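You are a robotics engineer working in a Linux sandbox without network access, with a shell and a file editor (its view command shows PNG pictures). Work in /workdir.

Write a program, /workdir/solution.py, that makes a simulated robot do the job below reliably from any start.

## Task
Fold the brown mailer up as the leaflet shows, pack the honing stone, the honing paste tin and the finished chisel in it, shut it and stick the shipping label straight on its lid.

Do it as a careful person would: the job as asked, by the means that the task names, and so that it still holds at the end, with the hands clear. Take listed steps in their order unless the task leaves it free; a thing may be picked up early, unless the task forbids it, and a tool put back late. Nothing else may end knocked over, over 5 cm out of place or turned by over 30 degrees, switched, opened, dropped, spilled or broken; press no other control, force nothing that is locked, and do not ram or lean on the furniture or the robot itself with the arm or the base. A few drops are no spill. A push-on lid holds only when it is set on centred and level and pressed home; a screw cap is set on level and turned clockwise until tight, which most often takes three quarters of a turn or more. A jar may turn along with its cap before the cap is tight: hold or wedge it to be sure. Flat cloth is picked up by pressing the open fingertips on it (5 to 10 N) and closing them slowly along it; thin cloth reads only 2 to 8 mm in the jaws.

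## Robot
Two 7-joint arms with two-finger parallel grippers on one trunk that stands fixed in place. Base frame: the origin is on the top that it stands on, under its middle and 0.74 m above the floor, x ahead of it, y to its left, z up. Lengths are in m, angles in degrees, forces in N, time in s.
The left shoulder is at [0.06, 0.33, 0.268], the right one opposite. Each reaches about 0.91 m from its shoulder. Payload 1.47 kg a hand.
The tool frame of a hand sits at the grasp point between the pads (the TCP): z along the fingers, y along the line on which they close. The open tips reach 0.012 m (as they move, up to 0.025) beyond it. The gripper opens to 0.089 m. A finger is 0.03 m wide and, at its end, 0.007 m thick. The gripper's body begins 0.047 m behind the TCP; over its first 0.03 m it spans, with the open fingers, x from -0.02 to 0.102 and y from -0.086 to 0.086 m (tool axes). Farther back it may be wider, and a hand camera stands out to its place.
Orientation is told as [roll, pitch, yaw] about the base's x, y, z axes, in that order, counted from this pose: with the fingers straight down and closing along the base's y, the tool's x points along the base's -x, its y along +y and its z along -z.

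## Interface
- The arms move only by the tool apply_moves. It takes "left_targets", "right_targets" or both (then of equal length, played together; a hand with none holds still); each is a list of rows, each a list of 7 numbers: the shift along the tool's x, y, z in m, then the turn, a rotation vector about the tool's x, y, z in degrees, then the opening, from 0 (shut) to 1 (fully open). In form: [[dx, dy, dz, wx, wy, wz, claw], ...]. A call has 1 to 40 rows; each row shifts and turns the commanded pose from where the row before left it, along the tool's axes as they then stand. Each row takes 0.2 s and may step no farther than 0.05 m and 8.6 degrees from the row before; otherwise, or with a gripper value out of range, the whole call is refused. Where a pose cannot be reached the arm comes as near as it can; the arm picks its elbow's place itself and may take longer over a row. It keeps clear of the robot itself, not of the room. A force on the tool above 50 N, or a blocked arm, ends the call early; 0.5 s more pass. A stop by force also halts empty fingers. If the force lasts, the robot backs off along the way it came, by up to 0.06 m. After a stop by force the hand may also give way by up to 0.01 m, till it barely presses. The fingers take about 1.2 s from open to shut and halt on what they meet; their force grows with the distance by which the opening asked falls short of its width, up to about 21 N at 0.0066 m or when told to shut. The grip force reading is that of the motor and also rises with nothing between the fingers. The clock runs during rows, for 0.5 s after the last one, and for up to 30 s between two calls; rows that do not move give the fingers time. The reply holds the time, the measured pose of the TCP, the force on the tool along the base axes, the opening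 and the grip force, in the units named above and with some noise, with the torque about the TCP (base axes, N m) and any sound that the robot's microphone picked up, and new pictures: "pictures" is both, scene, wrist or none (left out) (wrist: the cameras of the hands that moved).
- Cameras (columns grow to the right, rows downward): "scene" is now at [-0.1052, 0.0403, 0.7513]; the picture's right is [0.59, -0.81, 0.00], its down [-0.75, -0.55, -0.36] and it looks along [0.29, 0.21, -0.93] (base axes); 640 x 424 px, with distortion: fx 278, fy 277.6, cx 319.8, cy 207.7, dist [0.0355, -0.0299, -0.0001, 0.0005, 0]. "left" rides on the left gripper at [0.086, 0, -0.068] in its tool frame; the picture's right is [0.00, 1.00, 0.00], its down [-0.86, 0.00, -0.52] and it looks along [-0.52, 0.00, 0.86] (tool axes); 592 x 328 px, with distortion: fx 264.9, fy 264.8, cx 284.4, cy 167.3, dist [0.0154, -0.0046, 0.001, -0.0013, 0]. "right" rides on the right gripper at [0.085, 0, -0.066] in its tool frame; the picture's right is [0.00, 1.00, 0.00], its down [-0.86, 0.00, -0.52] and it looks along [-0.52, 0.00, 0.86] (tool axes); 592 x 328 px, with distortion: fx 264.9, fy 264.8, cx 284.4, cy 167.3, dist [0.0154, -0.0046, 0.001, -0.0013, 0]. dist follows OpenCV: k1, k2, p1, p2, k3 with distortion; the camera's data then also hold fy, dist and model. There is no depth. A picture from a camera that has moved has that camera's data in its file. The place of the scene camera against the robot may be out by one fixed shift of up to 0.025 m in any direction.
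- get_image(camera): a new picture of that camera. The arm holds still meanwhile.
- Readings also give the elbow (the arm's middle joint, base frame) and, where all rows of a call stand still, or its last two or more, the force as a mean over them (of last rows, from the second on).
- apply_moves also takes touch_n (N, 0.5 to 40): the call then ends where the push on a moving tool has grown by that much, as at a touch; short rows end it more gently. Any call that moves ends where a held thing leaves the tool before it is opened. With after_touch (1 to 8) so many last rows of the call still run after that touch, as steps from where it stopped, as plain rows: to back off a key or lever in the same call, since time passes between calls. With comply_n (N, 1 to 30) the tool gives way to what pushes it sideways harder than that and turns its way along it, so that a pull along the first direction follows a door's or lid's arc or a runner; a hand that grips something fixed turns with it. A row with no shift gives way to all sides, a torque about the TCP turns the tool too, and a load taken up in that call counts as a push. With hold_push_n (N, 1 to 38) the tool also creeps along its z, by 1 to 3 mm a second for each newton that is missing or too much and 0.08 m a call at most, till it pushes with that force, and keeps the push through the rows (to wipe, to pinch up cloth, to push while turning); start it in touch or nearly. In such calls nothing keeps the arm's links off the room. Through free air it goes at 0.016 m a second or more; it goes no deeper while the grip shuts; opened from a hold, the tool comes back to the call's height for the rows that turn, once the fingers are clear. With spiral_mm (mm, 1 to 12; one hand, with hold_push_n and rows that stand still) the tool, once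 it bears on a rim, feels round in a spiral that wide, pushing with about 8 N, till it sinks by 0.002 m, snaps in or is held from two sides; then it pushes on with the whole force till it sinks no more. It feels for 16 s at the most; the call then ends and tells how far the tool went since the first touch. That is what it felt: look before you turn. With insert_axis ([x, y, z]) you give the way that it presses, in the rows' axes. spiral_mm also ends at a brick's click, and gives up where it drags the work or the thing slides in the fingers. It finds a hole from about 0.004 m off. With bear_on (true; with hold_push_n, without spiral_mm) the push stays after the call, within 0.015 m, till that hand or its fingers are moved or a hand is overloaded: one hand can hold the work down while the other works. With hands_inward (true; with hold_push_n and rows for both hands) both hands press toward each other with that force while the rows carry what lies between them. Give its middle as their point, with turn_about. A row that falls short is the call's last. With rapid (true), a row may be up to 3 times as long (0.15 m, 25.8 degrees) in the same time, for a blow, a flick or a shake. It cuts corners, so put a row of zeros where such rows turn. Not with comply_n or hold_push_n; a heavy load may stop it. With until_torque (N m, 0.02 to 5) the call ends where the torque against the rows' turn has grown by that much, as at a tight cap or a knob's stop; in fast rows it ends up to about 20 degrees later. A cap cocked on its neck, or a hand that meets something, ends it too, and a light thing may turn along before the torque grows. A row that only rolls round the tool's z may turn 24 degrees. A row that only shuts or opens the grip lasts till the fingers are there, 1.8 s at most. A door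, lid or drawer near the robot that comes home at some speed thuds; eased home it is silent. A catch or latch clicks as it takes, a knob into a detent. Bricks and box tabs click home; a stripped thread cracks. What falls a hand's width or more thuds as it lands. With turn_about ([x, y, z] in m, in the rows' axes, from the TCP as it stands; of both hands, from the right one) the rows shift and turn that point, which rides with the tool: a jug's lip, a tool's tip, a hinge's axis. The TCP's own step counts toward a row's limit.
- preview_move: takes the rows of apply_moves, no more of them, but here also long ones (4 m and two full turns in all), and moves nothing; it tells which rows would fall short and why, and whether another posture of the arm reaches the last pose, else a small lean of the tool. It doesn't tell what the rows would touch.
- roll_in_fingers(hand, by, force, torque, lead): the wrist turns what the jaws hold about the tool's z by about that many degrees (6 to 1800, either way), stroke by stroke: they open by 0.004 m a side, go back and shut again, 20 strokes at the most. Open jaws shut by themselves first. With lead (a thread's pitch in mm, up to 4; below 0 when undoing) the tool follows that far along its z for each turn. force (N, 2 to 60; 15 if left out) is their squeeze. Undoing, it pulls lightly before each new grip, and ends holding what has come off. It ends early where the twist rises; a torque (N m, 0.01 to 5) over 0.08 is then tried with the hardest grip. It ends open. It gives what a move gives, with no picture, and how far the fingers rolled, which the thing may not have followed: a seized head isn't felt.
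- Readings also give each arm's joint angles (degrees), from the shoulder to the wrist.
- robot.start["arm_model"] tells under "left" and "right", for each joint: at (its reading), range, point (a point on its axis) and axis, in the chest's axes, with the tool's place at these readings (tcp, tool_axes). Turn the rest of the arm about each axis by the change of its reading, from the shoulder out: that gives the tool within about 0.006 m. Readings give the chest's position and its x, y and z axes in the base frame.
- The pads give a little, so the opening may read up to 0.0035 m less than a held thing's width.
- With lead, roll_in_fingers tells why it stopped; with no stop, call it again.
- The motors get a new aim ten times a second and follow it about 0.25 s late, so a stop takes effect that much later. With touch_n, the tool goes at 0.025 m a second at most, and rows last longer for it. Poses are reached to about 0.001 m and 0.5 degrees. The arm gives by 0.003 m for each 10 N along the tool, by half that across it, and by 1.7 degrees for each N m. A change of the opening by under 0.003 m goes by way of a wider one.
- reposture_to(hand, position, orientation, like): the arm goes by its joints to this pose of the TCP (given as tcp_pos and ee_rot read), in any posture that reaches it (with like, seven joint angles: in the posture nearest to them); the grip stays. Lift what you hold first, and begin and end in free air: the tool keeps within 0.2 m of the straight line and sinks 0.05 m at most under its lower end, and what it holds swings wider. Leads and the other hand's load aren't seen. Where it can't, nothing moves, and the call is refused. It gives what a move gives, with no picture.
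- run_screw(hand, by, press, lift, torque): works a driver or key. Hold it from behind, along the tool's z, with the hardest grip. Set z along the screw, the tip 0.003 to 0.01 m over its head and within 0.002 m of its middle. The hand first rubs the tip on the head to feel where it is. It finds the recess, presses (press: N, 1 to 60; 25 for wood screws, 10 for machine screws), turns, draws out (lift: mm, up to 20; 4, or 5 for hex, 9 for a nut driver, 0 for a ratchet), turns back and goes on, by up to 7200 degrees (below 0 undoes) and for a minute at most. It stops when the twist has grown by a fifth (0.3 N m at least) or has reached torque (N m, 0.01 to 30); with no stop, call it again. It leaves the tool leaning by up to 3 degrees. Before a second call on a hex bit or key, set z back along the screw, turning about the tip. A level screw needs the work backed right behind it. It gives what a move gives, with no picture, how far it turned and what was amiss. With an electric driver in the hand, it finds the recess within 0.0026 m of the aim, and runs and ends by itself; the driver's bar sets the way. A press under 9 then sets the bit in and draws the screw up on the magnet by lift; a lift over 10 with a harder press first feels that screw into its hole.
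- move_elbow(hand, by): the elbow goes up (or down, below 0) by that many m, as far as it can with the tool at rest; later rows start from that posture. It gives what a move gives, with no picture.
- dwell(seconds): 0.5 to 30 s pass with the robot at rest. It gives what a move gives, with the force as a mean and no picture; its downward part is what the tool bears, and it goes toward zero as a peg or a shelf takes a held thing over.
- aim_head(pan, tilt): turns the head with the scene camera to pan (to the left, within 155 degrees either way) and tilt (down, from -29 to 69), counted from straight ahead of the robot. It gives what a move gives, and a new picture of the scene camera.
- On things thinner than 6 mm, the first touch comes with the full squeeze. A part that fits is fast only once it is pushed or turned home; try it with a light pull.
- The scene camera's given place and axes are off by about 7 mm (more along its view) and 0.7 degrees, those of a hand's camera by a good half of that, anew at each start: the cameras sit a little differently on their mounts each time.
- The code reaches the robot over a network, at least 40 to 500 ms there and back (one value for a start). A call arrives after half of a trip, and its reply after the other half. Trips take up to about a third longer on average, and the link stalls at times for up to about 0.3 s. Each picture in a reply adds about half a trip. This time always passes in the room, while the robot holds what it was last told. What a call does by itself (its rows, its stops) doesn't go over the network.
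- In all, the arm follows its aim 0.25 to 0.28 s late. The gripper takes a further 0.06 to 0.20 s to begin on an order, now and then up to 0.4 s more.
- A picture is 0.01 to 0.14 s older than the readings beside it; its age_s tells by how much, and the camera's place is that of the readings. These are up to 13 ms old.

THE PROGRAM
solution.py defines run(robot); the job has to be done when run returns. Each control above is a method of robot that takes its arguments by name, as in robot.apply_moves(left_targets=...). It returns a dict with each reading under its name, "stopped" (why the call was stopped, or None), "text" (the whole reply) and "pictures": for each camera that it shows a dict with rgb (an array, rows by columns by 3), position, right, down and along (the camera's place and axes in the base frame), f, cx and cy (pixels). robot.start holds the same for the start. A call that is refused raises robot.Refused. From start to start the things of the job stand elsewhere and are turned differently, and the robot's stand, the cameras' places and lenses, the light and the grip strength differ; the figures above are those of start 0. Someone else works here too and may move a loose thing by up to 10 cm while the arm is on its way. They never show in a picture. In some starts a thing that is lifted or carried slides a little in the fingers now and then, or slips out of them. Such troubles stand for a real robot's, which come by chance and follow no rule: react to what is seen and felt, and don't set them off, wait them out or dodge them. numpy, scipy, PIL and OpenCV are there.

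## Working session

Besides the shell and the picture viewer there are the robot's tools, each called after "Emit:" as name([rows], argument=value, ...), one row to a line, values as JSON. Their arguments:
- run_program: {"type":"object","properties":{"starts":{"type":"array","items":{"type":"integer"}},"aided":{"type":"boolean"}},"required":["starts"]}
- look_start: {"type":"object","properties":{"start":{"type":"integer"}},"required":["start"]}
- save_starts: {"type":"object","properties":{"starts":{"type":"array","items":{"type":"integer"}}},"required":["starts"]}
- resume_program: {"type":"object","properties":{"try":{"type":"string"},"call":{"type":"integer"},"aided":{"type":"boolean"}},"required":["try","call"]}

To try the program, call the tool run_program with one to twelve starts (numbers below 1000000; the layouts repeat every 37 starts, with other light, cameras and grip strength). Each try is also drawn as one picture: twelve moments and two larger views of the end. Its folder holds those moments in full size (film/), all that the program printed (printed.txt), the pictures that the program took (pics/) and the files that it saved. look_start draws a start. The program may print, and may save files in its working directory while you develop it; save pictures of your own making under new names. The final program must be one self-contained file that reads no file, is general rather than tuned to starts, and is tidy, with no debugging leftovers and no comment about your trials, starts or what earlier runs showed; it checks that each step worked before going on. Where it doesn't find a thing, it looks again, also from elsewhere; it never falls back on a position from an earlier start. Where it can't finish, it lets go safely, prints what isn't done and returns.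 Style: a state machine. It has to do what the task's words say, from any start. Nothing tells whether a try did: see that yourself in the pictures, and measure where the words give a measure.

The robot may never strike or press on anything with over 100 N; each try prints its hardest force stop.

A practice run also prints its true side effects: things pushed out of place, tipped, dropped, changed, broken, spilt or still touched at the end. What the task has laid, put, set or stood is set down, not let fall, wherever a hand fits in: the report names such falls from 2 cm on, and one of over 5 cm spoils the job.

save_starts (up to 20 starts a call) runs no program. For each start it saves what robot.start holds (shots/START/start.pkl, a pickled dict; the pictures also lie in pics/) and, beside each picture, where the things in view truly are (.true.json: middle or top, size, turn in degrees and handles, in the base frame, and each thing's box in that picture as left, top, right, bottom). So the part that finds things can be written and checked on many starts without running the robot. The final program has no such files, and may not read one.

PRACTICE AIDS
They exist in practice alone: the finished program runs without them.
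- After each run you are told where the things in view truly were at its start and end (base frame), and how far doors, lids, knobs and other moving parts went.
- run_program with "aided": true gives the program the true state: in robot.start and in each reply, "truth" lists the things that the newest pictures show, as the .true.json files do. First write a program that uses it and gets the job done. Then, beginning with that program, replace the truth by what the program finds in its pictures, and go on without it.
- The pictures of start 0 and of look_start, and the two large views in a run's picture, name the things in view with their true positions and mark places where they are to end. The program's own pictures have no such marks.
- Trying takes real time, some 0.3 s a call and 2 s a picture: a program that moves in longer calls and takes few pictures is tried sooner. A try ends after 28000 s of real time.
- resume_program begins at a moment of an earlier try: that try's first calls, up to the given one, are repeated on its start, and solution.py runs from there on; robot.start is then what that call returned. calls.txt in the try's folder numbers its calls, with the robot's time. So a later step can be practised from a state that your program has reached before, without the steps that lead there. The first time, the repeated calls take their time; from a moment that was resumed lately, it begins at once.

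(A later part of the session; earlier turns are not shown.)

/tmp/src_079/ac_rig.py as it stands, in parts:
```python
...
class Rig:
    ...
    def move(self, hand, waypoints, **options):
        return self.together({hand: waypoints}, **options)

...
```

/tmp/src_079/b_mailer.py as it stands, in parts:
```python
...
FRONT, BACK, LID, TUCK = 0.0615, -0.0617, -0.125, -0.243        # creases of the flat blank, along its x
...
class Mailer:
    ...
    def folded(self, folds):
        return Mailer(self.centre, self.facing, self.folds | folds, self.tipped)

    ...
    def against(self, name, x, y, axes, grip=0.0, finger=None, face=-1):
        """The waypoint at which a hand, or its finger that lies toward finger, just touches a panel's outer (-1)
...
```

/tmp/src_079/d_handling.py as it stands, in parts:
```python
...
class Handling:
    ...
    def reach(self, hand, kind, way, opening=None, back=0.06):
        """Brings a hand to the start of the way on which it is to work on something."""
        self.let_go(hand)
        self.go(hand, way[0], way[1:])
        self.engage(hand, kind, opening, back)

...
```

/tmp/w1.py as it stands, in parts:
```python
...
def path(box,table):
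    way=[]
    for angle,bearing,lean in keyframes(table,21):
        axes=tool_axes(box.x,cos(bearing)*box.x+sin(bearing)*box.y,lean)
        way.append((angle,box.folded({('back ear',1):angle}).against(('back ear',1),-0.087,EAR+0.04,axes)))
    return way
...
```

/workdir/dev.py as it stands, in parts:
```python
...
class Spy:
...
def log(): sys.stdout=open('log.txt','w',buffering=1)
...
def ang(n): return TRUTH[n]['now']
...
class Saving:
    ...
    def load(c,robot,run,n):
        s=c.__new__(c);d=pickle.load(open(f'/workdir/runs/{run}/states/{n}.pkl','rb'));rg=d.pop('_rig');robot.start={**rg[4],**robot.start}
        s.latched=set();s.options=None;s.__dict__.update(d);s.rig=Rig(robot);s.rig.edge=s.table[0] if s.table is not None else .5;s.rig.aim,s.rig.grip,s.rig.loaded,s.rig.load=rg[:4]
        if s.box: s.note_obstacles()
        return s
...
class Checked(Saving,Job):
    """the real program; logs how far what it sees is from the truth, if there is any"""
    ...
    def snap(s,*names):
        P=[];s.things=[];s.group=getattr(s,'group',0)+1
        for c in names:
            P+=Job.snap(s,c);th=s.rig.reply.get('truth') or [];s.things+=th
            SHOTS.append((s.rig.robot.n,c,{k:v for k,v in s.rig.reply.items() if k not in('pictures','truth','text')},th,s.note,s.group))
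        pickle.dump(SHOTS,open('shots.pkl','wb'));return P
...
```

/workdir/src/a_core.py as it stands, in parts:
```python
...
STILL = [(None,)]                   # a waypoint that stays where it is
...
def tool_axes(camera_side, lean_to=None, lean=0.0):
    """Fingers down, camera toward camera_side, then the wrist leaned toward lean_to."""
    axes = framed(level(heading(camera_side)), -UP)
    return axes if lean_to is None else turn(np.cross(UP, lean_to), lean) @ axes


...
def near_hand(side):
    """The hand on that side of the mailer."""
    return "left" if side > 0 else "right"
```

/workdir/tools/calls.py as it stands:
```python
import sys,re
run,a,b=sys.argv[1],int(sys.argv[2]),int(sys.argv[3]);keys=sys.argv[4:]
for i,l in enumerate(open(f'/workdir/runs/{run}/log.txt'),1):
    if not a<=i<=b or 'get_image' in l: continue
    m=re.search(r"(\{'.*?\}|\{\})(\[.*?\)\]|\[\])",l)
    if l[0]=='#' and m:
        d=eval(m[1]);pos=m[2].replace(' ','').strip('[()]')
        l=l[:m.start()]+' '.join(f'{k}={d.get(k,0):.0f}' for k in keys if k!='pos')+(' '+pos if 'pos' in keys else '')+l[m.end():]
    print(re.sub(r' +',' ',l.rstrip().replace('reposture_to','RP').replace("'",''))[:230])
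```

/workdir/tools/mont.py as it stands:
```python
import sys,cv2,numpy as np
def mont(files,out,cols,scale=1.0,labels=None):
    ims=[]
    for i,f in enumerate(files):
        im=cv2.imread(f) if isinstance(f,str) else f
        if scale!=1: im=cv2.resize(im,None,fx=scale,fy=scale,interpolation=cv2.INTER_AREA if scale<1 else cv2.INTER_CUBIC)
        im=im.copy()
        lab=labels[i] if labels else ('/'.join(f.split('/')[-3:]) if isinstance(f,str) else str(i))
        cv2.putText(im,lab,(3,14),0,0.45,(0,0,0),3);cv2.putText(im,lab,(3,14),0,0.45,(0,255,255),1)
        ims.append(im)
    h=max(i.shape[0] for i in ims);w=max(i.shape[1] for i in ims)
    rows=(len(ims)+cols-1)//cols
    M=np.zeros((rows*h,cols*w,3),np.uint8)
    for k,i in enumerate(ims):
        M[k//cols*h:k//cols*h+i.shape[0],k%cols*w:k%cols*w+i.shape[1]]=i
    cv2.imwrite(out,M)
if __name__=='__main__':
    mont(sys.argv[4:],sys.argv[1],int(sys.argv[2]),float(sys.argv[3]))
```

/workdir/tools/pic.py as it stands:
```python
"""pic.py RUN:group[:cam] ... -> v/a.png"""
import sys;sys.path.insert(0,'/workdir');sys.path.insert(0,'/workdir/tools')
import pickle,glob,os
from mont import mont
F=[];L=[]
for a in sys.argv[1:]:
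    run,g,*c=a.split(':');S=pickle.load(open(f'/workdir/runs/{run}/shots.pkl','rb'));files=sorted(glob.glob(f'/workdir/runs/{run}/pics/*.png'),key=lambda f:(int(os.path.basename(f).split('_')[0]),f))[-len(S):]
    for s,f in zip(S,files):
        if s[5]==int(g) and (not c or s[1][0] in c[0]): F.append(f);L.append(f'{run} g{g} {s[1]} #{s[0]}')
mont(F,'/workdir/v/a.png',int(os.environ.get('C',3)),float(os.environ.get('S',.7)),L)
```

```bash
cd /workdir; cat src/d_handling.py; python tools/calls.py 080_start1112 135 262 front | sed -E 's/F=\[[^]]*\]//g' | cut -c1-130 | awk '{k=$0; sub(/.*front=/,"",k); sub(/ .*/,"",k); if (k!=p && k!="0") print; p=k}'
```

```text
# ---------------------------------------------------------------- holding and letting go

class Handling:
    """Keeps track of what each hand is at, so that it can always get away."""

    def engage(self, hand, kind, opening=None, back=0.06):
        self.busy.pop(hand, None)
        self.busy[hand] = (kind, opening, back)

    def holds(self, hand, kind):
        return hand in self.busy and self.busy[hand][0] == kind

    def let_go(self, *hands):
        for hand in hands:
            if hand in self.busy:
                _, opening, back = self.busy.pop(hand)
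                if opening is not None:
                    self.rig.set_grip(hand, opening)
                self.rig.load[hand] = np.zeros((0, 3))
                self.rig.withdraw(hand, back)

    def stand_by(self, *hands):
        """Takes hands out of the way, to where their cameras watch the mailer."""
        for hand in hands:
            self.let_go(hand)
            if not self.places:
                self.go(hand, parked(hand))
                continue
            centre = self.box.centre
            post = view(vec(max(centre[0], 0.3) - 0.02, centre[1], 0.1), 52 * side_of(hand), 0.39, 52)
            if np.linalg.norm(post[0] - self.rig.aim[hand][0]) > 0.04:
                try:
                    self.note_obstacles()
                    self.rig.travel(hand, post)
                except NoWay:
                    self.go(hand, parked(hand))

    def go(self, hand, waypoint, then=(), carrying=False):
        """Takes a hand through free air; the other one makes way if it must and can."""
        self.note_obstacles()
        with contextlib.suppress(NoWay):
            return self.rig.travel(hand, waypoint, then, carrying)
        if other(hand) not in self.busy:
            with contextlib.suppress(NoWay):
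                self.rig.travel(other(hand), parked(other(hand)))
                return self.rig.travel(hand, waypoint, then, carrying)
        return self.rig.travel(hand, waypoint, then, carrying, TIGHT_MARGINS)

    def reach(self, hand, kind, way, opening=None, back=0.06):
        """Brings a hand to the start of the way on which it is to work on something."""
        self.let_go(hand)
        self.go(hand, way[0], way[1:])
        self.engage(hand, kind, opening, back)

    def grasp(self, hand, kind, way, opening=0.3):
        """Takes hold of the card at the start of that way, coming along the fingers."""
        self.reach(hand, kind, [backed(way[0], 0.04), *way], opening, 0.07)
        if self.rig.move(hand, way[:1], touch_n=9):
            raise Failed("a finger landed on the " + kind)
        self.rig.set_grip(hand, 0)
        if self.rig.width(hand) < 0.0015:
            raise Failed("the " + kind + " was not caught")

    def hold_down(self, hand, kind, waypoint, force, bias=0.0):
        if not self.holds(hand, kind):
            self.reach(hand, kind, [moved(waypoint, 0.018 * UP), waypoint], back=0.05)
            self.rig.press(hand, force, bias)

    def carry(self, hand, goal):
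        """Slides the mailer over the table to goal, by the grip that this hand has on it."""
        way = carrying_path(self.rig.aim[hand], self.box, goal)
        self.rig.move(hand, [moved(pose, 0.0025 * UP) for pose in way] + way[-1:], step=0.02, swing=4)
        self.box = self.box.moved(goal.centre, goal.facing)
        self.look()

    def astray(self, stage, strict=False):
        """Whether the mailer is off the place where that stage of the work has room; a second try is strict."""
        goal, slack = self.places[stage][0], 0.35 if strict or self.try_number > 1 else 1
        return np.linalg.norm(goal.centre - self.box.centre) > 0.02 * slack or abs(goal.facing - self.box.facing) > 5 * slack

    def bring(self, stage, side=None):
        """Sees that the mailer stands at the place for that stage; with side, that hand ends holding its front wall."""
        goal, box = self.places[stage][0], self.box
        if side is None and not self.astray(stage):
            return
        grips = [hand for hand in HANDS if self.holds(hand, "front wall") or (side is None and self.holds(hand, "side wall"))]
        hand = near_hand(side) if side else grips[0] if grips else min(HANDS, key=lambda hand: self.awkwardness(
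            hand, carrying_path(holding(box, side_of(hand), 89), box, goal), self.rig.surroundings(self.feeder_points()), 0.02)[0].max())
        if hand not in grips:
            if not self.holds(other(hand), "flat side"):
                self.stand_by(other(hand))
            self.let_go(hand)
            box = self.look()
            self.grasp(hand, "front wall", carrying_path(holding(box, side_of(hand), box.folds["front"], 0.4), box, goal), 0.4)
        self.stand_by(other(hand))
        if hand not in grips:
            self.look()
        if self.astray(stage):
            self.carry(hand, goal)
STEP (crease_front_wall,) after call 108
#109 194s carry:74<bring:101 l[473.9 219.2 52.3]  w=2.7 front=65
LOOK 18 0.6s ( 0.6,-0.6,-0.1) {}
#116 202s swing:172<travel:163 RP l[474. 219.3 52.3]  w=2.7 r[392.4 -41.1 67.3]  w=0.0 front=65
#123 212s set_grip:132<let_go:20 l[473.9 219.4 52.5]  w=26.9 r[392.5 -41.1 23.8]  w=0.0 front=54
#124 214s withdraw:139<let_go:22 l[499.7 220.8 103.8]  w=26.9 r[392.5 -41.1 23.8]  w=0.0 front=47
LOOK 20 0.8s ( 0.2,-0.9,-0.0) {front: 48}
#129 221s swing:172<travel:163 RP l[515.2 71.6 107.8]  w=26.9 r[392.6 -41.1 23.8]  w=0.0 front=47
#131 228s crease_front_wall:113<act:110 l[416.9 70.8 68.4]  w=0.3 r[392. -40.4 23.7]  w=0.0 front=138
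#132 229s push:281<crease_front_wall:118 l[413.4 70.6 63.3]  w=0.3 r[392. -40.4 23.7]  w=0.0 front=144
#133 231s push:281<crease_front_wall:118 l[410.9 69.9 58.4]  w=0.3 r[392. -40.4 23.7]  w=0.0 front=149
#134 232s push:281<crease_front_wall:118 l[408.4 70. 53.9]  w=0.3 r[392. -40.4 23.7]  w=0.0 front=154
#135 234s push:281<crease_front_wall:118 l[404.4 69.9 44.8]  w=0.3 r[392. -40.4 23.7]  w=0.0 front=163
#136 237s crease_front_wall:119<act:110 l[462.9 74.6 51.8]  w=0.3 r[392.1 -40.4 23.7]  w=0.0 front=93
#137 238s withdraw:139<let_go:22 l[463.4 73.2 113.6]  w=0.3 r[392.1 -40.4 23.7]  w=0.0 front=91
LOOK 21 0.9s (-0.2,-0.7, 0.1) {front: 92, +fe: -37, -fe: -35}
STEP (raise_back_wall,) after call 141
LOOK 22 0.6s (-0.2,-0.8, 0.1) {}
#145 247s swing:172<travel:163 RP l[228.7 57.5 212.8]  w=0.3 r[392.2 -40.4 23.7]  w=0.0 front=91
#157 274s swing:172<travel:163 RP l[248.1 -32.8 306.3]  w=0.3 front=91
LOOK 23 1.4s ( 0.2,-0.8, 0.2) {back: 68, lid: 14}
STEP (fold_ears, 1) after call 162
LOOK 24 0.7s ( 0.2,-0.8, 0.1) {}
#166 285s swing:172<travel:163 RP r[444.6 106.3 131. ]  w=0.0 front=91
#169 292s set_grip:132<grasp:62 r[446.4 119.8 52.1]  w=2.8 front=92
LOOK 25 0.7s ( 0.1,-0.5, 0.1) {}
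#173 298s swing:172<travel:163 RP l[272.5 362. 68. ]  w=0.3 front=92
LOOK 26 1.0s (-0.2,-0.6, 0.1) {+be: 86, back: 54}
#180 313s swing:172<travel:163 RP l[506. 324.5 99.4]  w=0.3 front=92
LOOK 27 1.6s ( 0.0,-0.2, 0.1) {+fe: 89, back: 56}
STEP (fold_ears, -1) after call 186
#187 328s set_grip:132<let_go:20 r[446.5 119.9 51.9]  w=36.0 front=92
LOOK 28 0.6s ( 0.3,-0.3,-0.0) {}
#193 336s swing:172<travel:163 RP l[443.7 214.9 130.5]  w=0.3 front=92
LOOK 29 0.5s ( 0.2,-0.4,-0.1) {}
#200 347s swing:172<travel:163 RP r[326.5 -73.4 164.6]  w=36.0 front=92
LOOK 30 1.1s ( 0.3,-1.5, 0.1) {-be: 91, back: 52}
#209 366s swing:172<travel:163 RP r[490.2 -20.9 149.2]  w=0.0 front=92
LOOK 31 1.1s ( 0.2,-1.2, 0.0) {-fe: 86, back: 53}
STEP (fold_side, 1) after call 216
#217 382s set_grip:132<let_go:20 l[445.3 200. 48.2]  w=35.7 front=92
```

```bash
cd /workdir; cat > solution.py <<'EOF'
import sys
sys.path.insert(0,'/workdir')
from dev import *
def run(robot):
    log()
    j=Checked.load(Spy(robot),'080_start1112',141);rig=j.rig
    side=j.places['front'][1];hand=near_hand(-side);box=j.box
    at=lambda a: box.folded({"front": a}).against("front", FRONT + 0.05, -0.03 * side, tool_axes(box.x), face=1)
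    j.reach(hand,'wall',[at(105),at(60)])
    for low in (84,76,68,60,52,44,36,28):
        way=[at(a) for a in np.linspace(100,low,8)]
        rig.move(hand,way+STILL*2);j.snap('scene');a=ang('front wall')
        rig.move(hand,way[::-1]+[at(105)]+STILL*4);j.snap('scene','left');print('RES',low,a,ang('front wall'))
EOF
```

```text
(no output)
```

Emit:
resume_program(try="080_start1112", call=141, aided=true)

```text
start 1112: the program ran to its end; ended at 309 s after 42 calls; force stops 0; side effects: pk box left inner is still touched; picture: runs/081_start1112/film.png
truly, at the start (base frame, m): brown mailer middle [0.287, 0.176, 0.002], turned 71.0 degrees; honing stone middle [0.407, -0.16, 0.009], turned -162.0 degrees; brown mailer inside top [0.283, 0.177, 0.003], turned 71.0 degrees; honing paste tin middle [0.166, -0.189, 0.009], turned 15.0 degrees; finished chisel middle [0.121, -0.09, 0.01], turned -174.0 degrees; shipping label middle [0.138, 0.534, 0.075], turned 94.0 degrees; brown mailer left front ear middle [0.329, 0.021, 0.002], turned to -0.0 degrees (shut 90.0, open 0.0); brown mailer right inner wall middle [0.356, 0.373, 0.002], turned to 0.0 degrees (shut 90.0, open 0.0); brown mailer right wall top middle [0.345, 0.341, 0.002], turned to 0.0 degrees (shut 90.0, open 0.0); brown mailer front wall middle [0.374, 0.145, 0.002], turned to 0.0 degrees (shut 90.0, open 0.0); brown mailer right outer wall middle [0.333, 0.308, 0.002], turned to 0.0 degrees (shut 90.0, open 0.0); brown mailer right front ear middle [0.417, 0.27, 0.002], turned to -0.0 degrees (shut 90.0, open 0.0); brown mailer left wall top middle [0.229, 0.011, 0.002], turned to 0.0 degrees (shut 90.0, open 0.0); brown mailer left outer wall middle [0.24,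 0.044, 0.002], turned to 0.0 degrees (shut 90.0, open 0.0); brown mailer left inner wall middle [0.217, -0.021, 0.002], turned to 0.0 degrees (shut 90.0, open 0.0); brown mailer right back ear middle [0.244, 0.331, 0.002], turned to 0.0 degrees (shut 90.0, open 0.0)
truly, at the end (base frame, m): brown mailer middle [0.397, 0.161, 0.002], turned 88.0 degrees; honing stone middle [0.361, -0.203, 0.009], turned -180.0 degrees; brown mailer inside top [0.393, 0.161, 0.003], turned 88.0 degrees; honing paste tin middle [0.166, -0.189, 0.009], turned 15.0 degrees; finished chisel middle [0.338, 0.495, 0.01], turned 0.0 degrees; shipping label middle [0.138, 0.534, 0.075], turned 94.0 degrees; brown mailer left inner wall middle [0.391, -0.048, 0.001], turned to 0.7 degrees (shut 90.0, open 0.0); brown mailer left wall top middle [0.392, -0.014, 0.001], turned to 0.0 degrees (shut 90.0, open 0.0); brown mailer left outer wall middle [0.393, 0.021, 0.002], turned to -0.9 degrees (shut 90.0, open 0.0); brown mailer front wall middle [0.476, 0.159, 0.028], turned to 56.6 degrees (shut 90.0, open 0.0); brown mailer left front ear middle [0.485, 0.031, 0.019], turned to -34.7 degrees (shut 90.0, open 0.0); brown mailer left back ear middle [0.304, 0.031, 0.014], turned to 0.1 degrees (shut 90.0, open 0.0); brown mailer back wall middle [0.306, 0.164, 0.014], turned to 21.6 degrees (shut 90.0, open 0.0); brown mailer right outer wall middle [0.401, 0.301, 0.002], turned to 0.8 degrees (shut 90.0, open 0.0); brown mailer right front ear middle [0.489, 0.288, 0.02], turned to -27.9 degrees (shut 90.0, open 0.0); brown mailer right back ear middle [0.311, 0.296, 0.013], turned to 0.5 degrees (shut 90.0, open 0.0)
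truly, parts that move: brown mailer left front ear turns from 90 (shut) to 0 (open) degrees: -0 at the start, -74.9 to -0 on the way, -34.7 at the end; brown mailer right inner wall turns from 90 (shut) to 0 (open) degrees: 0 at the start, 0 to 0 on the way, -0 at the end; brown mailer right wall top turns from 90 (shut) to 0 (open) degrees: 0 at the start, 0 to 0.2 on the way, 0.1 at the end; brown mailer front wall turns from 90 (shut) to 0 (open) degrees: 0 at the start, 0 to 162.9 on the way, 56.6 at the end; brown mailer right outer wall turns from 90 (shut) to 0 (open) degrees: 0 at the start, 0 to 2.1 on the way, 0.8 at the end; brown mailer right front ear turns from 90 (shut) to 0 (open) degrees: -0 at the start, -74.9 to -0 on the way, -27.9 at the end; brown mailer left wall top turns from 90 (shut) to 0 (open) degrees: 0 at the start, -0.7 to 2.6 on the way, 0 at the end; brown mailer left outer wall turns from 90 (shut) to 0 (open) degrees: 0 at the start, -9.1 to 0 on the way, -0.9 at the end
```

```bash
cd /workdir; d=$(ls -dt runs/* | head -1); echo $d; grep RES $d/log.txt; tail -3 $d/printed.txt | cut -c1-300
```

```text
runs/081_start1112
RES 84 83.9 83.8
RES 76 76.9 77.0
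RES 68 66.7 76.7
RES 60 60.4 76.2
RES 52 53.4 72.3
RES 44 47.4 71.6
RES 36 44.1 69.6
RES 28 28.9 56.6
```

```bash
cd /workdir
for r in 080_start1125 080_start1131 075_start40; do n=$(grep -n -m1 "stops so far" runs/$r/log.txt | cut -d: -f1); echo $r $n; awk -v n=$n 'NR<=n && /^STEP/{s=$0} END{print s}' runs/$r/log.txt; python tools/calls.py $r $((n-5)) $((n+2)) front pos | cut -c1-260; done
```

```text
080_start1125 79
STEP ('raise_front_wall',) after call 44
#59 108s pry:19<raise_front_wall:42 l[385.3 187.5 23.1] F=[-0.8, 0.0, 1.1] w=0.0 r[219.4 202.7 28.8] F=[-5.3, 1.6, 24.1] w=0.1 front=0 0.237,0.202,0.002],74.0,0
#60 110s pry:24<raise_front_wall:42 l[379.3 189.1 24.6] F=[0.5, -0.6, -0.7] w=0.0 r[219.5 202.7 28.8] F=[-5.6, 1.1, 24.4] w=0.1 front=0 0.237,0.202,0.002],74.0,0 stopped in row 6 (left hand): touch
#61 111s pry:24<raise_front_wall:42 l[379.6 189.1 24.5] F=[-0.9, 1.1, 2.6] w=0.0 r[219.5 202.7 28.8] F=[-5.3, 0.9, 24.6] w=0.1 front=0 0.237,0.202,0.002],74.0,0 stopped in row 2 (left hand): touch
#62 112s push:281<pry:30 l[378. 189.5 24.6] F=[6.6, -0.5, 6.1] w=0.0 r[219.5 202.7 28.8] F=[-5.0, 1.3, 24.9] w=0.1 front=0 0.237,0.202,0.002],74.0,0
#63 114s push:281<pry:30 l[377.7 189.6 24.8] F=[13.4, -2.7, 2.1] w=0.0 r[219.5 202.7 28.8] F=[-4.8, 1.1, 24.5] w=0.1 front=0 0.237,0.202,0.002],74.0,0
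#64 115s push:281<pry:32 l[377.4 190.5 27.2] F=[0.8, 0.3, 0.2] w=0.0 front=1 0.233,0.202,0.002],75.0,0 stops so far: 1, the hardest at 50 N | stopped in row 3 (right hand): the force on the tool passed its limit at 50 N (the readi
WHERE [raise_front_wall:42, pry:32, push:281, move:126, together:122] (np.int64(4), np.int64(5), array([0.02 , 0.008, 0.234, 0.091]), array([1, 0, 0, 1]))
trouble: a move ended early: stopped in row 3 (right hand): the force on the tool passed its limit at 50 N (the readings are from after the stop); the commanded pose is now the measured one
080_start1131 56
STEP ('raise_front_wall',) after call 27
#42 84s pry:19<raise_front_wall:42 l[ 226.1 -295.2 28.7] F=[-4.2, 0.0, 25.5] w=0.0 r[ 384.2 -346.9 23.5] F=[-0.7, -1.0, 0.7] w=0.1 front=0 0.244,-0.301,0.002],83.0,0
#43 86s pry:24<raise_front_wall:42 l[ 226.1 -295.2 28.7] F=[-4.0, 0.3, 25.8] w=0.0 r[ 379. -345.8 24.6] F=[0.2, 0.5, 0.7] w=0.1 front=0 0.244,-0.301,0.002],83.0,0 stopped in row 6 (right hand): touch
#44 88s pry:24<raise_front_wall:42 l[ 226.2 -295.2 28.7] F=[-4.0, -0.7, 25.3] w=0.0 r[ 379.1 -345.9 24.4] F=[0.0, -0.7, 3.3] w=0.1 front=0 0.244,-0.301,0.002],83.0,0 stopped in row 2 (right hand): touch
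#45 89s push:281<pry:30 l[ 226.2 -295.2 28.7] F=[-4.0, -0.8, 25.9] w=0.0 r[ 378.6 -345.8 24.8] F=[8.0, -4.2, 0.8] w=0.1 front=0 0.244,-0.301,0.002],83.0,0
#46 90s push:281<pry:30 l[ 226.1 -295.2 28.7] F=[-3.8, -0.8, 24.2] w=0.0 r[ 378.1 -345.7 25.1] F=[13.6, -3.9, 0.8] w=0.1 front=0 0.244,-0.301,0.002],83.0,0
#47 92s push:281<pry:32 r[ 376.3 -346.5 35.7] F=[-0.6, -0.3, 0.8] w=0.1 front=0 0.241,-0.3,0.002],82.0,0 stops so far: 1, the hardest at 50 N | stopped in row 5 (left hand): the force on the tool passed its limit at 50 N (the read
WHERE [raise_front_wall:42, pry:32, push:281, move:126, together:122] (np.int64(4), np.int64(5), array([0.022, 0.008, 0.087, 0.067]), array([1, 0, 1, 1]))
trouble: a move ended early: stopped in row 5 (left hand): the force on the tool passed its limit at 50 N (the readings are from after the stop); the commanded pose is now the measured one
075_start40 148
STEP ('crease_front_wall',) after call 101
#118 197s crease_front_wall:113<act:110 l[428.4 120. 69. ] F=[3.0, -0.8, 6.7] w=0.2 r[425. 5. 23.9] F=[-2.9, -0.1, 17.4] w=0.0 front=138 0.386,0.204,0.002],100.0,0
#119 198s push:281<crease_front_wall:118 l[425.1 119.4 64.5] F=[-2.9, 3.5, 18.9] w=0.2 r[425. 5. 23.9] F=[-2.8, 1.0, 17.4] w=0.0 front=143 0.386,0.204,0.002],100.0,0
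#120 199s push:281<crease_front_wall:118 l[422.2 118.8 60.4] F=[-6.9, 5.3, 27.4] w=0.2 r[425. 5. 23.9] F=[-2.8, 0.7, 16.5] w=0.0 front=147 0.386,0.204,0.002],100.0,0
#121 201s push:281<crease_front_wall:118 l[420. 118.4 56.8] F=[-8.8, 7.5, 32.7] w=0.2 r[425.1 5. 23.9] F=[-1.5, 0.0, 17.1] w=0.0 front=151 0.387,0.204,0.002],100.0,0
#122 202s push:281<crease_front_wall:118 l[417.5 117.7 51.1] F=[-10.4, 6.9, 32.8] w=0.2 r[425.1 4.9 23.9] F=[-2.6, -0.1, 16.7] w=0.0 front=157 0.387,0.204,0.002],100.0,0
#123 204s push:281<crease_front_wall:118 l[414.7 116.6 47.2] F=[-0.9, 2.7, 8.9] w=0.2 r[425.2 4.4 24.6] F=[-0.4, -0.3, 3.1] w=0.0 front=161 0.386,0.203,0.002],100.0,0 stops so far: 1, the hardest at 50 N | stopped in row 4 (left h
WHERE [crease_front_wall:118, push:281, move:126, together:122] (np.int64(5), np.int64(5), array([ 0.042, -0.013, 0.244, 0.166]), array([16, 3, 16, 16]))
trouble: a move ended early: stopped in row 4 (left hand): the force on the tool passed its limit at 50 N (the readings are from after the stop); the commanded pose is now the measured one
```

```bash
cd /workdir; sed -n 1,150p src/ac_rig.py; sed -n 262,292p src/ac_rig.py
```

```text
# ---------------------------------------------------------------- moving

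MARGINS = vec(0.035, 0.02, 0.018, 0.0)          # that an arm keeps in free air: see Rig.gaps
TIGHT_MARGINS = vec(0.012, 0.008, 0.004, -0.008)        # where there is no way with those
JOINT_WEIGHTS = vec(30, 30, 20, 25, 15, 15, 6)   # steps to the radian, when a way is looked over
LEAST_GAPS = vec(-0.012, -1, -0.018, -0.02)     # and at its work; the balls are larger than the arm


def rows_of(start, waypoints, step, swing):
    """One pose per row. A waypoint is (position, axes, grip); what is left out or None stays."""
    (position, axes, grip), poses = start, []
    for waypoint in waypoints:
        given = (*waypoint, None, None)[:3]
        goal, goal_axes, grip = (old if new is None else new for new, old in zip(given, (position, axes, grip)))
        spin = Rotation.from_matrix(axes.T @ goal_axes).as_rotvec()
        rows = max(np.linalg.norm(goal - position) / step, np.degrees(np.linalg.norm(spin)) / swing)
        rows = max(1, int(np.ceil(rows - 1e-6)))
        for part in np.arange(1, rows + 1) / rows:
            poses.append((position + (goal - position) * part, axes @ Rotation.from_rotvec(spin * part).as_matrix(), grip))
        position, axes = goal, goal_axes
    return poses


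class Rig:
    """The robot, with the commanded pose of each hand kept in the base frame."""

    def __init__(self, robot):
        self.robot = robot
        self.reply = robot.start
        self.arms = {hand: Arm(hand, robot.start) for hand in HANDS}
        self.aim, self.grip = {}, {}
        self.loaded = set()         # hands whose commanded pose has crept away in a force-controlled move
        self.load = {hand: np.zeros((0, 3)) for hand in HANDS}      # points of what a hand carries, in its tool frame
        self.edge = 0.5             # of the table, ahead of the robot
        self.clicks = 0             # heard so far
        self.keep_off()
        for hand in HANDS:
            self.resync(hand)
            self.grip[hand] = float(np.clip(self.width(hand) / SPAN, 0, 1))

    def call(self, name, **arguments):
        reply = getattr(self.robot, name)(**arguments)
        self.clicks += str(reply.get("heard")).count("click")
        self.reply = {**self.reply, **reply}
        return self.reply

    def pose(self, hand):
        axes = Rotation.from_euler("xyz", self.reply[hand + "_ee_rot"], degrees=True).as_matrix()
        return vec(*self.reply[hand + "_tcp_pos"]), axes @ HOME_AXES

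    def joints(self, hand):
        return np.radians(self.reply[hand + "_joint angles"])

    def balls(self, hand):
        return self.arms[hand].balls(self.joints(hand)[None], self.width(hand) / SPAN)

    def width(self, hand):
        return self.reply[hand + "_gripper_width"]

    def force(self, hand):
        return vec(*self.reply[hand + "_wrist_force"])

    def tip(self, hand, side=None):
        position, axes = self.pose(hand)
        return position + tip_offset(axes, self.width(hand) / SPAN, side)

    def resync(self, hand):
        self.aim[hand] = self.pose(hand)

    def play(self, paths, step=0.045, swing=8.4, carrying=False, **options):
        """Runs waypoints for one or both hands. Returns why the move ended early, or None.
        Card that slips off the fingers ends it only when they are carrying."""
        plans = {hand: rows_of((*self.aim[hand], self.grip[hand]), path, step, swing) for hand, path in paths.items()}
        length = max(len(plan) for plan in plans.values())
        for hand, plan in plans.items():
            self.check(hand, plan)
        for plan in plans.values():
            plan += plan[-1:] * (length - len(plan))
        for first in range(0, length, 40):
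            targets = {}
            for hand, plan in plans.items():
                rows = targets[hand + "_targets"] = []
                for goal, goal_axes, grip in plan[first:first + 40]:
                    position, axes = self.aim[hand]
                    spin = np.degrees(Rotation.from_matrix(axes.T @ goal_axes).as_rotvec())
                    rows.append([float(v) for v in (*(axes.T @ (goal - position)), *spin, grip)])
                    self.aim[hand], self.grip[hand] = (goal, goal_axes), grip
            reply = self.call("apply_moves", **targets, **options)
            short = np.array(re.findall(r"short by ([\d.]+) m and ([\d.]+) degrees", reply["text"]), float).reshape(-1, 2)
            reason = reply["stopped"] or ("out of reach" if (short > (0.006, 6)).any() else None)
            for hand in plans:
                if "hold_push_n" in options:
                    self.loaded.add(hand)
                if reason or len(short) or hand in self.loaded:
                    self.resync(hand)
                if "hold_push_n" not in options:
                    self.loaded.discard(hand)
            if reason and "held thing left" in reason and not carrying:
                row = re.search(r"row (\d+)", reason)
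                rest = first + int(row[1]) - 1 if row else min(first + 40, length) - 1
                return self.play({hand: plan[rest:] for hand, plan in plans.items()}, step, swing, **options)
            if reason:
                return reason
        return None

    def check(self, hand, poses):
        """Refuses poses on which the arm would come to harm."""
        postures, reached = self.arms[hand].follow(self.joints(hand)[None], poses)
        if not reached.all():
            raise NoWay("a pose is out of the " + hand + " arm's reach")
        gaps = self.gaps(hand, postures[0], poses[-1][2])
        if (gaps.min(0) < np.minimum(gaps[0] - 0.004, LEAST_GAPS)).any():
            self.why = gaps[0], gaps.min(0)  #DEBUG
            raise NoWay("the " + hand + " arm has no room for a move")

    def together(self, paths, **options):
        """As play, where nothing but a touch that was asked for may end the move. Tells whether one did."""
        reason = self.play(paths, **options)
        if reason and "changed by as much as was asked" not in reason:
            raise (NoWay if reason == "out of reach" or "robot's body" in reason else Failed)("a move ended early: " + reason)
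        return bool(reason)

    def move(self, hand, waypoints, **options):
        return self.together({hand: waypoints}, **options)

    def shift(self, hand, by, grip=None, **options):
        return self.move(hand, [(self.aim[hand][0] + by, None, grip)], **options)

    def set_grip(self, hand, grip):
        return self.move(hand, [(None, None, grip)])

    def withdraw(self, hand, by):
        """Draws a hand back along its fingers, or as nearly so as the arm can."""
        back = -self.aim[hand][1][:, 2]
        for direction, part in ((back, 1), (back + UP, 1), (UP, 1), (back, 0.5), (UP, 0.5)):
            try:
                return self.shift(hand, part * by * unit(direction))
            except NoWay:
                continue
        return None

    def travel(self, hand, goal, then=(), carrying=False, margins=MARGINS):
        """Brings a hand to goal through free air, in a posture from which it can go on along the waypoints then."""
        start = (*self.aim[hand], self.grip[hand])
        goal = rows_of(start, [goal], 9, 360)[-1]
        lifted, first = self.clear_of(hand, self.joints(hand), start)
        for posture in self.postures_for(hand, goal, then):
            hover, last = self.clear_of(hand, posture, goal)
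        places, axes = arm.chain(postures)[:2]
        centres = np.concatenate([places[:, None] + self.load[hand] @ axes.transpose(0, 2, 1), centres], 1)
        radii, split = np.r_[np.full(len(self.load[hand]), 0.015), radii], len(self.load[hand]) + HAND_BALLS
        about = self.obstacles.query(centres[:, :-UPPER_ARM_BALLS], distance_upper_bound=0.15)[0]
        about = np.minimum(about, centres[:, :-UPPER_ARM_BALLS, 2]) - radii[:-UPPER_ARM_BALLS]
        hard = self.hard.query(balls[0][:, :HAND_BALLS], distance_upper_bound=0.15)[0] - balls[1][:HAND_BALLS] - 0.008
        return np.stack([balls_gap((centres, radii), self.balls(other(hand))), about[:, :split].min(1),
                         np.c_[about[:, split:], hard].min(1), arm.ease(postures, balls, self.edge)], 1)

    def surroundings(self, *point_sets):
        return spatial.cKDTree(np.vstack([TRUNK, LEAFLET + self.edge * EX, *point_sets]))

    def keep_off(self, *point_sets, hard=np.zeros((0, 3))):
        """Notes what stands about. A hand at its work may touch these, but not the hard one."""
        self.obstacles, self.hard = self.surroundings(*point_sets), spatial.cKDTree(hard)

    def push(self, hand, waypoints, direction, force, **options):
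        """Runs waypoints while the hand keeps up a force along direction."""
        axis = [float(v) for v in self.aim[hand][1].T @ unit(direction)]
        return self.move(hand, waypoints, hold_push_n=force, insert_axis=axis, **options)

    def press(self, hand, force, bias=0.0):
        """From just above a surface: down to the touch, then a push that lasts while the other hand works.
        The arm pushes askew at first; that is taken out, but for the sideways force bias."""
        if not self.shift(hand, -0.03 * UP, touch_n=4, step=0.005):
            raise Failed("nothing was felt under the holding hand")
        self.push(hand, STILL * 3, -UP, force / 2, bear_on=True)
        for ahead, wanted in ((1.7, 0), (1, bias), (1, bias)):
            askew = ahead * self.force(hand) * vec(1, 1, 0) + wanted
            if ahead > 1 or np.linalg.norm(askew) > 2:
                self.push(hand, [(self.aim[hand][0] + 0.00055 * part * askew,) for part in (0.5, 1, 1)], -UP, force, bear_on=True)
```

```bash
cd /workdir; cat src/h_label.py; for d in runs/080_start* runs/075_start*; do echo "$(basename $d) $(grep -E "^(SPOT [0-9]+ feeder|SLIP [0-9]+ label|LABEL)" $d/log.txt | tail -4 | sed -E "s/'//g; s/array//g; s/ +/ /g; s/SPOT [0-9]+ feeder True \[[^]]*\]/F/; s/SLIP [0-9]+ label/S/; s/True//g; s/\[0.06[0-9], 0.0[0-9]+\]//" | tr '\n' '|' | tr -d '()' | cut -c1-300)"; done
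```

```text
# ---------------------------------------------------------------- the label

BEND = LABEL / 6                    # from the label's middle to where its gripped end bends
BITE = 0.0183                       # from there to the fingertips
CORNER = 0.042                      # from its middle line to the fingers' middle
LABEL_SPOT = (-0.003, 0.025)        # where its middle belongs on the lid
LID_TOP = 0.0645


def on_label(label, side, pitch, roll=0.0, grip=0.0, out=0.0):
    """The hand of that side at a corner of the label's free end. The label is given by its middle and heading."""
    centre, ahead = label[0], level(label[1])
    aside = side * np.cross(UP, ahead)
    tip = centre + BEND * ahead + CORNER * aside + arc(ahead, pitch, BITE + out) + 0.0008 * UP
    return turned(tip_at(tip, tool_axes(aside, ahead, 90 - pitch), grip), centre + BEND * aside, turn(side * ahead, roll))


def laying_path(box, side):
    """The label's far edge meets the lid first; then the rest is lowered on to it."""
    edge = box.at(LABEL_SPOT[0] - LABEL / 2, LABEL_SPOT[1] + side * CORNER, LID_TOP + 0.001)
    return [tip_at(edge + arc(box.x, chord, reach), tool_axes(side * box.y, box.x, 90 - pitch), 0) for chord, pitch, reach in
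            keyframes([(76, 70, 0.085), (55, 58, 0.085), (32, 48, 0.0842), (8.3, 40, 0.0816)], 16)]


def regripped(waypoint, shift, swing):
    """That waypoint for a hand in which the label has slid by shift and turned by swing."""
    axes = waypoint[1] @ turn(EY, -swing)
    return waypoint[0] - axes @ shift, axes, waypoint[2]


def off_label(box, side):
    return moved(laying_path(box, side)[-1], 0.032 * box.x + 0.008 * UP)[:2] + (0.08,)


def on_laid_label(box, side):
    """The hand of that side, as it keeps the label down while the other one lets go."""
    return tip_at(box.at(LABEL_SPOT[0] - 0.017, LABEL_SPOT[1] + 0.005 * side, LID_TOP),
                  tool_axes(side * box.y, side * box.y - 0.6 * box.x, 15), 0)


class Labelling:
    """Takes the label off its feeder and sticks it on the lid."""

    def take_label(self):
        """Peels it from one corner."""
        rig, side = self.rig, self.label_side
        hand = near_hand(side)
        self.stand_by(other(hand))
        self.let_go(hand)
        before = self.feeder
        for bearing, distance, slant in ((0, 0.2, 45), (0, 0.25, 52), (35 * side, 0.24, 50)):
            with contextlib.suppress(NoWay):
                self.go(hand, view(before[0], before[1] + bearing, distance, slant))
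                break
        if not self.find("feeder", hand) or np.linalg.norm(self.feeder[0] - before[0]) > 0.03:
            raise Failed("the label was not where it had been")
        label = self.feeder
        place, axes, grip = on_label(label, side, 5, grip=0.2, out=0.035)
        self.reach(hand, "label", [(place + 0.025 * UP + 0.01 * level(label[1]), axes, grip), on_label(label, side, 22, 18)], 0.2)
        if rig.move(hand, [(place - 0.003 * UP,), on_label(label, side, 5, grip=0.2)], step=0.005, touch_n=7):
            raise Failed("a finger met the feeder")
        rig.set_grip(hand, 0)
        rig.move(hand, [on_label(label, side, *at) for at in ((12, 4), (18, 10), (22, 18))] + STILL, swing=3)
        place, axes, _ = on_label(label, side, 25)
        if rig.move(hand, [(place + 0.025 * UP, axes)], step=0.004, touch_n=8):
            rig.move(hand, [on_label(label, side, 5)], step=0.01)
            raise Failed("the label would not peel")
        del self.busy[hand]
        self.label_state = "in hand"
        rig.move(hand, [(place + 0.12 * UP, on_label(label, side, 45)[1])], step=0.02)
        rig.load[hand] = np.array([(x, 0, z) for x in (-0.08, -0.04, 0) for z in (0.06, 0.1)])

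    def return_label(self):
        """Lays a label that cannot be used back on its feeder."""
        hand, laid = near_hand(self.label_side), on_label(self.feeder, self.label_side, 25)
        self.stand_by(other(hand))
        self.go(hand, moved(laid, 0.06 * UP), [laid])
        self.rig.move(hand, [moved(laid, 0.004 * UP)], step=0.01, touch_n=6)
        self.engage(hand, "label", 0.1, 0.05)
        self.label_state = "on its feeder"

    def lay_label(self):
        rig, side = self.rig, self.label_side
        hand, helper = near_hand(side), near_hand(-side)
        self.stand_by(helper)
        box = self.look()
        way = laying_path(box, side) + [off_label(box, side)]
        self.go(hand, moved(way[0], 0.03 * UP), way)
        place, axes = rig.pose(hand)
        pictures = [picture for picture in self.snap("scene", helper) if abs(unit(picture.eye - place) @ axes[:, 1]) > 0.2]
        shift, swing, seen = self.slip("label", hand, vec(-CORNER, 0, tip_reach(0) + BITE + BEND), turn(EX, 90), pictures)
        if seen and (np.linalg.norm(shift) > 0.005 or abs(swing) > 4):
            way = [regripped(pose, shift, swing) for pose in way]
        rig.check(hand, way)
        self.engage(hand, "label", 0.08, 0.04)
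        self.label_state = "laid"
        rig.move(hand, way[:1] + STILL * 2, step=0.005)
        rig.move(hand, way[1:-1], step=0.008)
        rig.load[hand] = np.zeros((0, 3))
        with contextlib.suppress(NoWay):
            self.hold_down(helper, "label", on_laid_label(box, -side), 12)
        rig.set_grip(hand, 0.08)
        rig.move(hand, way[-1:], step=0.004)
        self.engage(hand, "air")
        self.let_go(hand, helper)

    def press_label(self):
        """Dabs it all over, so that no part of it can be pushed into a fold."""
        rig, hand = self.rig, near_hand(-self.label_side)
        self.stand_by(other(hand), hand)
        box = self.look()
        if not self.spot_laid_label():
            self.label_state = "on its feeder"
            raise Failed("the label is not on the lid")
        axes, rows = tool_axes(box.x), (-1, 0, 1)
        spots = [self.label[0] * vec(1, 1, 0) + LABEL / 3 * (row * box.x + place * (1 - 2 * (row % 2)) * box.y) + LID_TOP * UP
                 for row in rows for place in rows]
        self.reach(hand, "label", [tip_at(spot + 0.02 * UP, axes, 0) for spot in spots])
        for spot in spots:
            rig.move(hand, [(rig.aim[hand][0] + 0.012 * UP,), tip_at(spot + 0.007 * UP, axes, 0)])
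            rig.shift(hand, -0.017 * UP, step=0.003, touch_n=9)
        self.stand_by(hand)
        self.look()
        if not self.spot_laid_label():
            raise Failed("the label did not stay on the lid")
        self.label_state = "pressed"
080_start1111 F 30 err, [-1., 0., 0.], 1, 0|S [-0.1 0. 0.1] 0.8  true, [ 0.5, 3.9, -0.5], 75, 94.0|LABEL  [-3. 25. 64.] -0.5 true, [-2., 25., 64.], 0, 2, |LABEL  [-3. 25. 64.] -0.3 true, [-2., 25., 64.], 0, 2, |
080_start1112 F 5 None|
080_start1116 F 2 err, [ 0., -1., 0.], 0, 0|S [ 1.9 0. -0.7] -0.6  true, [1.3, 3.8, 0.1], 75, 121.0|LABEL  [-4. 26. 64.] 0.1 true, [-5., 27., 64.], 0, 2, |LABEL  [-3. 26. 64.] -0.2 true, [-3., 27., 64.], 0, 2, |
080_start1118 F 19 err, [0., 1., 0.], 0, 0|S [-2.7 0. 1.4] 1.4  true, [-0.3, 4.2, 0.6], 75, 95.0|LABEL  [-4. 25. 64.] 0.4 true, [-3., 24., 64.], 0, 2, |LABEL  [-4. 25. 64.] 0.3 true, [-4., 25., 64.], 0, 2, |
080_start1122 F 29 err, [-1., -0., 0.], 1, 0|S [-0.6 0. -1. ] -0.3  true, [ 0.1, 4. , -2.7], 75, 94.0|LABEL  [-2. 25. 64.] -0.6 true, [-2., 24., 64.], 0, 2, |LABEL  [-2. 25. 64.] -1.0 true, [-2., 24., 64.], -1, 2, |
080_start1123 F 348 err, [-1., -1., 0.], 1, 0|S [ 2. 0. -0.2] 2.4  true, [ 2.5, 4.3, -0.9], 75, 102.0|LABEL  [-1. 25. 64.] -0.5 true, [-1., 27., 64.], -1, 2, |LABEL  [-0. 26. 64.] -0.4 true, [ 0., 27., 64.], -1, 2, |
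080_start1124 F 336 err, [-1., -0., 0.], -1, 0|S [ 1.8 0. -0.4] 1.0  true, [-0.2, 4.2, -0.9], 75, 91.0|LABEL  [-4. 24. 64.] 0.7 true, [-4., 25., 64.], 0, 2, |LABEL  [-4. 24. 64.] 0.5 true, [-4., 24., 64.], 0, 2, |
080_start1125 F 25 err, [ 1., -0., 0.], 0, 0|S [-2.7 0. 0.9] 1.3  true, [ 1.7, 4.9, -0.4], 75, 94.0|LABEL  [-3. 25. 64.] 0.1 true, [-4., 26., 64.], 0, 2, |LABEL  [-3. 25. 64.] 0.2 true, [-4., 26., 64.], 0, 2, |
080_start1127 F 336 err, [-0., 1., 0.], 0, 0|S [-0.1 0. -0.1] 0.0  true, [ 0.2, 4.2, -1.4], 76, 93.0|LABEL  [-4. 25. 64.] 0.3 true, [-3., 25., 64.], 0, 2, |LABEL  [-4. 25. 64.] 0.1 true, [-3., 25., 64.], 1, 2, |
080_start1130 F 40 err, [-1., 0., 0.], 0, 0|S [0.9 0. 0.8] 1.0  true, [ 0.3, 4.2, -1.2], 75, 94.0|LABEL  [-3. 24. 64.] 0.0 true, [-4., 24., 64.], 0, 2, |LABEL  [-3. 24. 64.] -0.0 true, [-3., 23., 64.], 0, 2, |
080_start1131 F 331 err, [1., 1., 0.], 0, 0|S [ 2.6 0. -0.7] -1.5  true, [-0.9, 4.4, 0.1], 75, 121.0|LABEL  [-3. 25. 64.] -0.8 true, [-4., 26., 64.], 0, 2, |LABEL  [-1. 25. 64.] -0.8 true, [-2., 25., 64.], 0, 2, |
080_start61 F 326 err, [-0., -0., 0.], 0, 0|S [ 0.6 0. -2.1] -4.2  true, [0.9, 4.8, 0.1], 75, 113.0|LABEL  [-7. 29. 64.] -3.6 true, [-6., 29., 65.], -3, 2, |LABEL  [-3. 29. 64.] -3.4 true, [-3., 29., 64.], -3, 2, |
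075_start100 F 21 err, [-0., -0., 0.], 0, 0|S [ 4.3 0. -0.6] 1.5  true, [ 0.9, 3.9, -0.4], 75, 101.0|LABEL  [-3. 25. 64.] -0.4 true, [-4., 26., 64.], 0, 2, |LABEL  [-3. 27. 64.] 0.0 true, [-4., 26., 64.], 0, 2, |
075_start106 F 5 err, [-0., 1., 0.], 1, 0|S [ 0.7 0. -0.7] -0.3  true, [-0.1, 3.8, -0. ], 75, 121.0|LABEL  [-4. 24. 64.] -1.2 true, [-4., 25., 64.], -1, 2, |LABEL  [-3. 25. 64.] -1.2 true, [-3., 25., 64.], -1, 2, |
075_start122 F 30 err, [ 3., -2., 0.], 1, 0|
075_start136 F 340 err, [-1., 1., 0.], -1, 0|S [ 0.9 0. -0.1] -1.1  true, [ 0.3, 4.4, -1.1], 75, 121.0|LABEL  [-2. 24. 64.] 0.2 true, [-2., 25., 64.], 0, 2, |LABEL  [-1. 24. 64.] -0.0 true, [-0., 24., 64.], 0, 2, |
075_start167 F 31 err, [-1., -1., 0.], 0, 0|S [ 3.3 0. -0.6] -1.8  true, [ 1.6, 4.9, -2.5], 75, 122.0|LABEL  [-2. 26. 64.] -0.1 true, [-1., 26., 64.], 0, 2, |LABEL  [-0. 26. 64.] -0.4 true, [-0., 27., 64.], 0, 2, |
075_start40 F 34 err, [-0., -1., 0.], -1, 0|S [ 2.7 0. -1. ] 0.1  true, [ 2. , 4.5, -2.4], 76, 94.0|LABEL  [-2. 25. 64.] 0.3 true, [-3., 26., 64.], 0, 2, |LABEL  [-2. 25. 64.] 0.3 true, [-3., 27., 64.], 0, 2, |
075_start44 F -1 err, [-0., -1., 0.], 0, 0|S [ 3. 0. -0.6] 2.1  true, [1.9, 3.9, 0.1], 75, 94.0|LABEL  [-3. 27. 64.] 0.1 true, [-4., 27., 64.], 0, 2, |LABEL  [-3. 27. 64.] 0.2 true, [-4., 28., 64.], 0, 2, |
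075_start47 F 340 err, [1., 1., 0.], 0, 0|S [-0.7 0. -0.6] 2.4  true, [0.5, 5.4, 0. ], 75, 88.0|LABEL  [-4. 24. 64.] 0.0 true, [-5., 25., 64.], 0, 2, |LABEL  [-4. 25. 64.] 0.2 true, [-5., 25., 64.], 0, 2, |
075_start53 F 29 err, [-0., -1., 0.], 1, 0|S [0.5 0. 1.3] -1.3  true, [ 0.8, 3.7, -2.2], 75, 112.0|LABEL  [-2. 24. 64.] -0.2 true, [-2., 25., 64.], 0, 2, |LABEL  [ 1. 24. 64.] 0.0 true, [ 0., 25., 64.], 0, 2, |
075_start64 F 330 err, [-2., 1., 0.], 0, 0|S [ 0.3 0. -0.5] 0.8  true, [-0.9, 4.2, -1.8], 75, 94.0|LABEL  [-4. 26. 64.] -0.4 true, [-3., 25., 64.], 0, 2, |LABEL  [-4. 26. 64.] -0.2 true, [-3., 25., 64.], 0, 2, |
075_start72 F 346 err, [-1., 1., 0.], 0, 0|S [-0.7 0. -1.7] -0.5  true, [ 0.5, 4. , -2. ], 76, 93.0|LABEL  [-3. 27. 64.] -0.3 true, [-2., 25., 64.], -1, 2, |LABEL  [-3. 26. 64.] -0.4 true, [-2., 25., 64.], -1, 2, |
075_start73 F 321 err, [ 0., -0., 0.], 0, 0|
```

```bash
cd /workdir; grep -n -A32 "def slip" src/*.py | cut -d- -f3- | cut -c1-170; for d in runs/07[0-4]_start*; do s=$(grep -E "^SLIP [0-9]+ label" $d/log.txt | sed -E "s/'//g; s/array//g; s/ +/ /g; s/SLIP [0-9]+ label//"| tr -d '()'); [ -n "$s" ] && echo "$(basename $d) $s $(grep -c 'held thing left' $d/log.txt)"; done
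```

```text
src/i_seeing.py:146:    def slip(self, name, hand, place, rotation, pictures):
        """How far a thing that should be at that place and rotation in a hand's frame has slid between the pads: a
        shift and a turn about the TCP, in that frame; and whether it is seen there at all."""
        position, axes = self.rig.pose(hand)

        def parts(values):
            swing = turn(EY, values[2]) @ turn(EX, values[3] * (name == "label"))
            return likeness(name, pictures, position + axes @ (swing @ place + vec(values[0], 0, values[1])), axes @ swing @ rotation)

        doubts = vec(0.02, 0.008 if name == "label" else 0.003, 15, 15)
        most = parts(np.zeros(4))[..., 1].sum()
        values = climb(lambda values: parts(values)[..., 0].sum() / most - 0.05 * ((values / doubts) ** 2).sum(), np.zeros(4), doubts / 4)
        found = parts(values).sum(1)
        return vec(values[0], 0, values[1]), values[2], (found[:, 0] / found[:, 1]).max() > 0.25

    def spot_laid_label(self):
        """Notes where the label lies on the lid, if it is seen there."""
        pose, share = locate("label", self.snap("scene", *HANDS), LID_TOP, lambda place: np.linalg.norm((place[:2] - self.box.centre[:2])) < 0.13)
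        if share > ENOUGH["label"]:
            self.label = vec(*pose[:2], LID_TOP), self.box.facing + wrap(pose[2] - self.box.facing, 90)
        return share > ENOUGH["label"]
070_start2  [2.7 0. 0.9] 1.1 True true, [2.1, 4. , 0.4], 75, 93.0 1
070_start20  [-0. 0. 0.1] 2.1 True true, [-0.7, 4.3, 0.8], 75, 94.0 0
070_start34  [0.7 0. 0.7] 1.0 True true, [-0.2, 4.2, -1.1], 75, 94.0 0
071_start38  [ 2.4 0. -0.4] 0.5 True true, [ 3. , 4.6, -2.4], 75, 95.0 0
071_start50  [ 3.2 0. -0.8] 0.7 True true, [ 0.7, 4.8, -1.9], 75, 103.0 0
074_start102  [-1.3 0. -0.5] 0.6 True true, [ 1.3, 4.5, -1.2], 75, 95.0 0
074_start51  [ 3.2 0. -0.3] -0.3 True true, [ 1.1, 5.3, -0.9], 78, 92.0 0
074_start52  [-1.8 0. -1. ] 1.7 True true, [2.7, 4.2, 0. ], 75, 93.0 0
074_start58  [3.5 0. 0.1] -4.7 True true, [-0.6, 4.2, -0.3], 75, 121.0 0
074_start59  [0.3 0. 0.4] 0.4 True true, [ 1. , 3.3, -0.5], 75, 94.0 0
074_start80  [ 1.7 0. -2.3] 1.8 True true, [-0.8, 5.2, -0.4], 75, 123.0 0
074_start82  [-0.6 0. -0.1] 0.9 True true, [ 2.3, 4.3, -0.4], 75, 94.0 0
074_start86  [-0.2 0. -1.4] 1.7 True true, [ 0.9, 4.5, -2.3], 75, 94.0 0
074_start91  [-1.7 0. -0.3] 0.5 True true, [-0.8, 4.3, -2.3], 75, 94.0 1
```

```bash
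cd /workdir; g=$(grep -E "^SLIP [0-9]+ label" runs/080_start61/log.txt | cut -d' ' -f2); h=$(grep -E "^SLIP [0-9]+ label" runs/080_start1123/log.txt | cut -d' ' -f2); python tools/pic.py 080_start61:$g 080_start1123:$h
```

```text
(no output)
```

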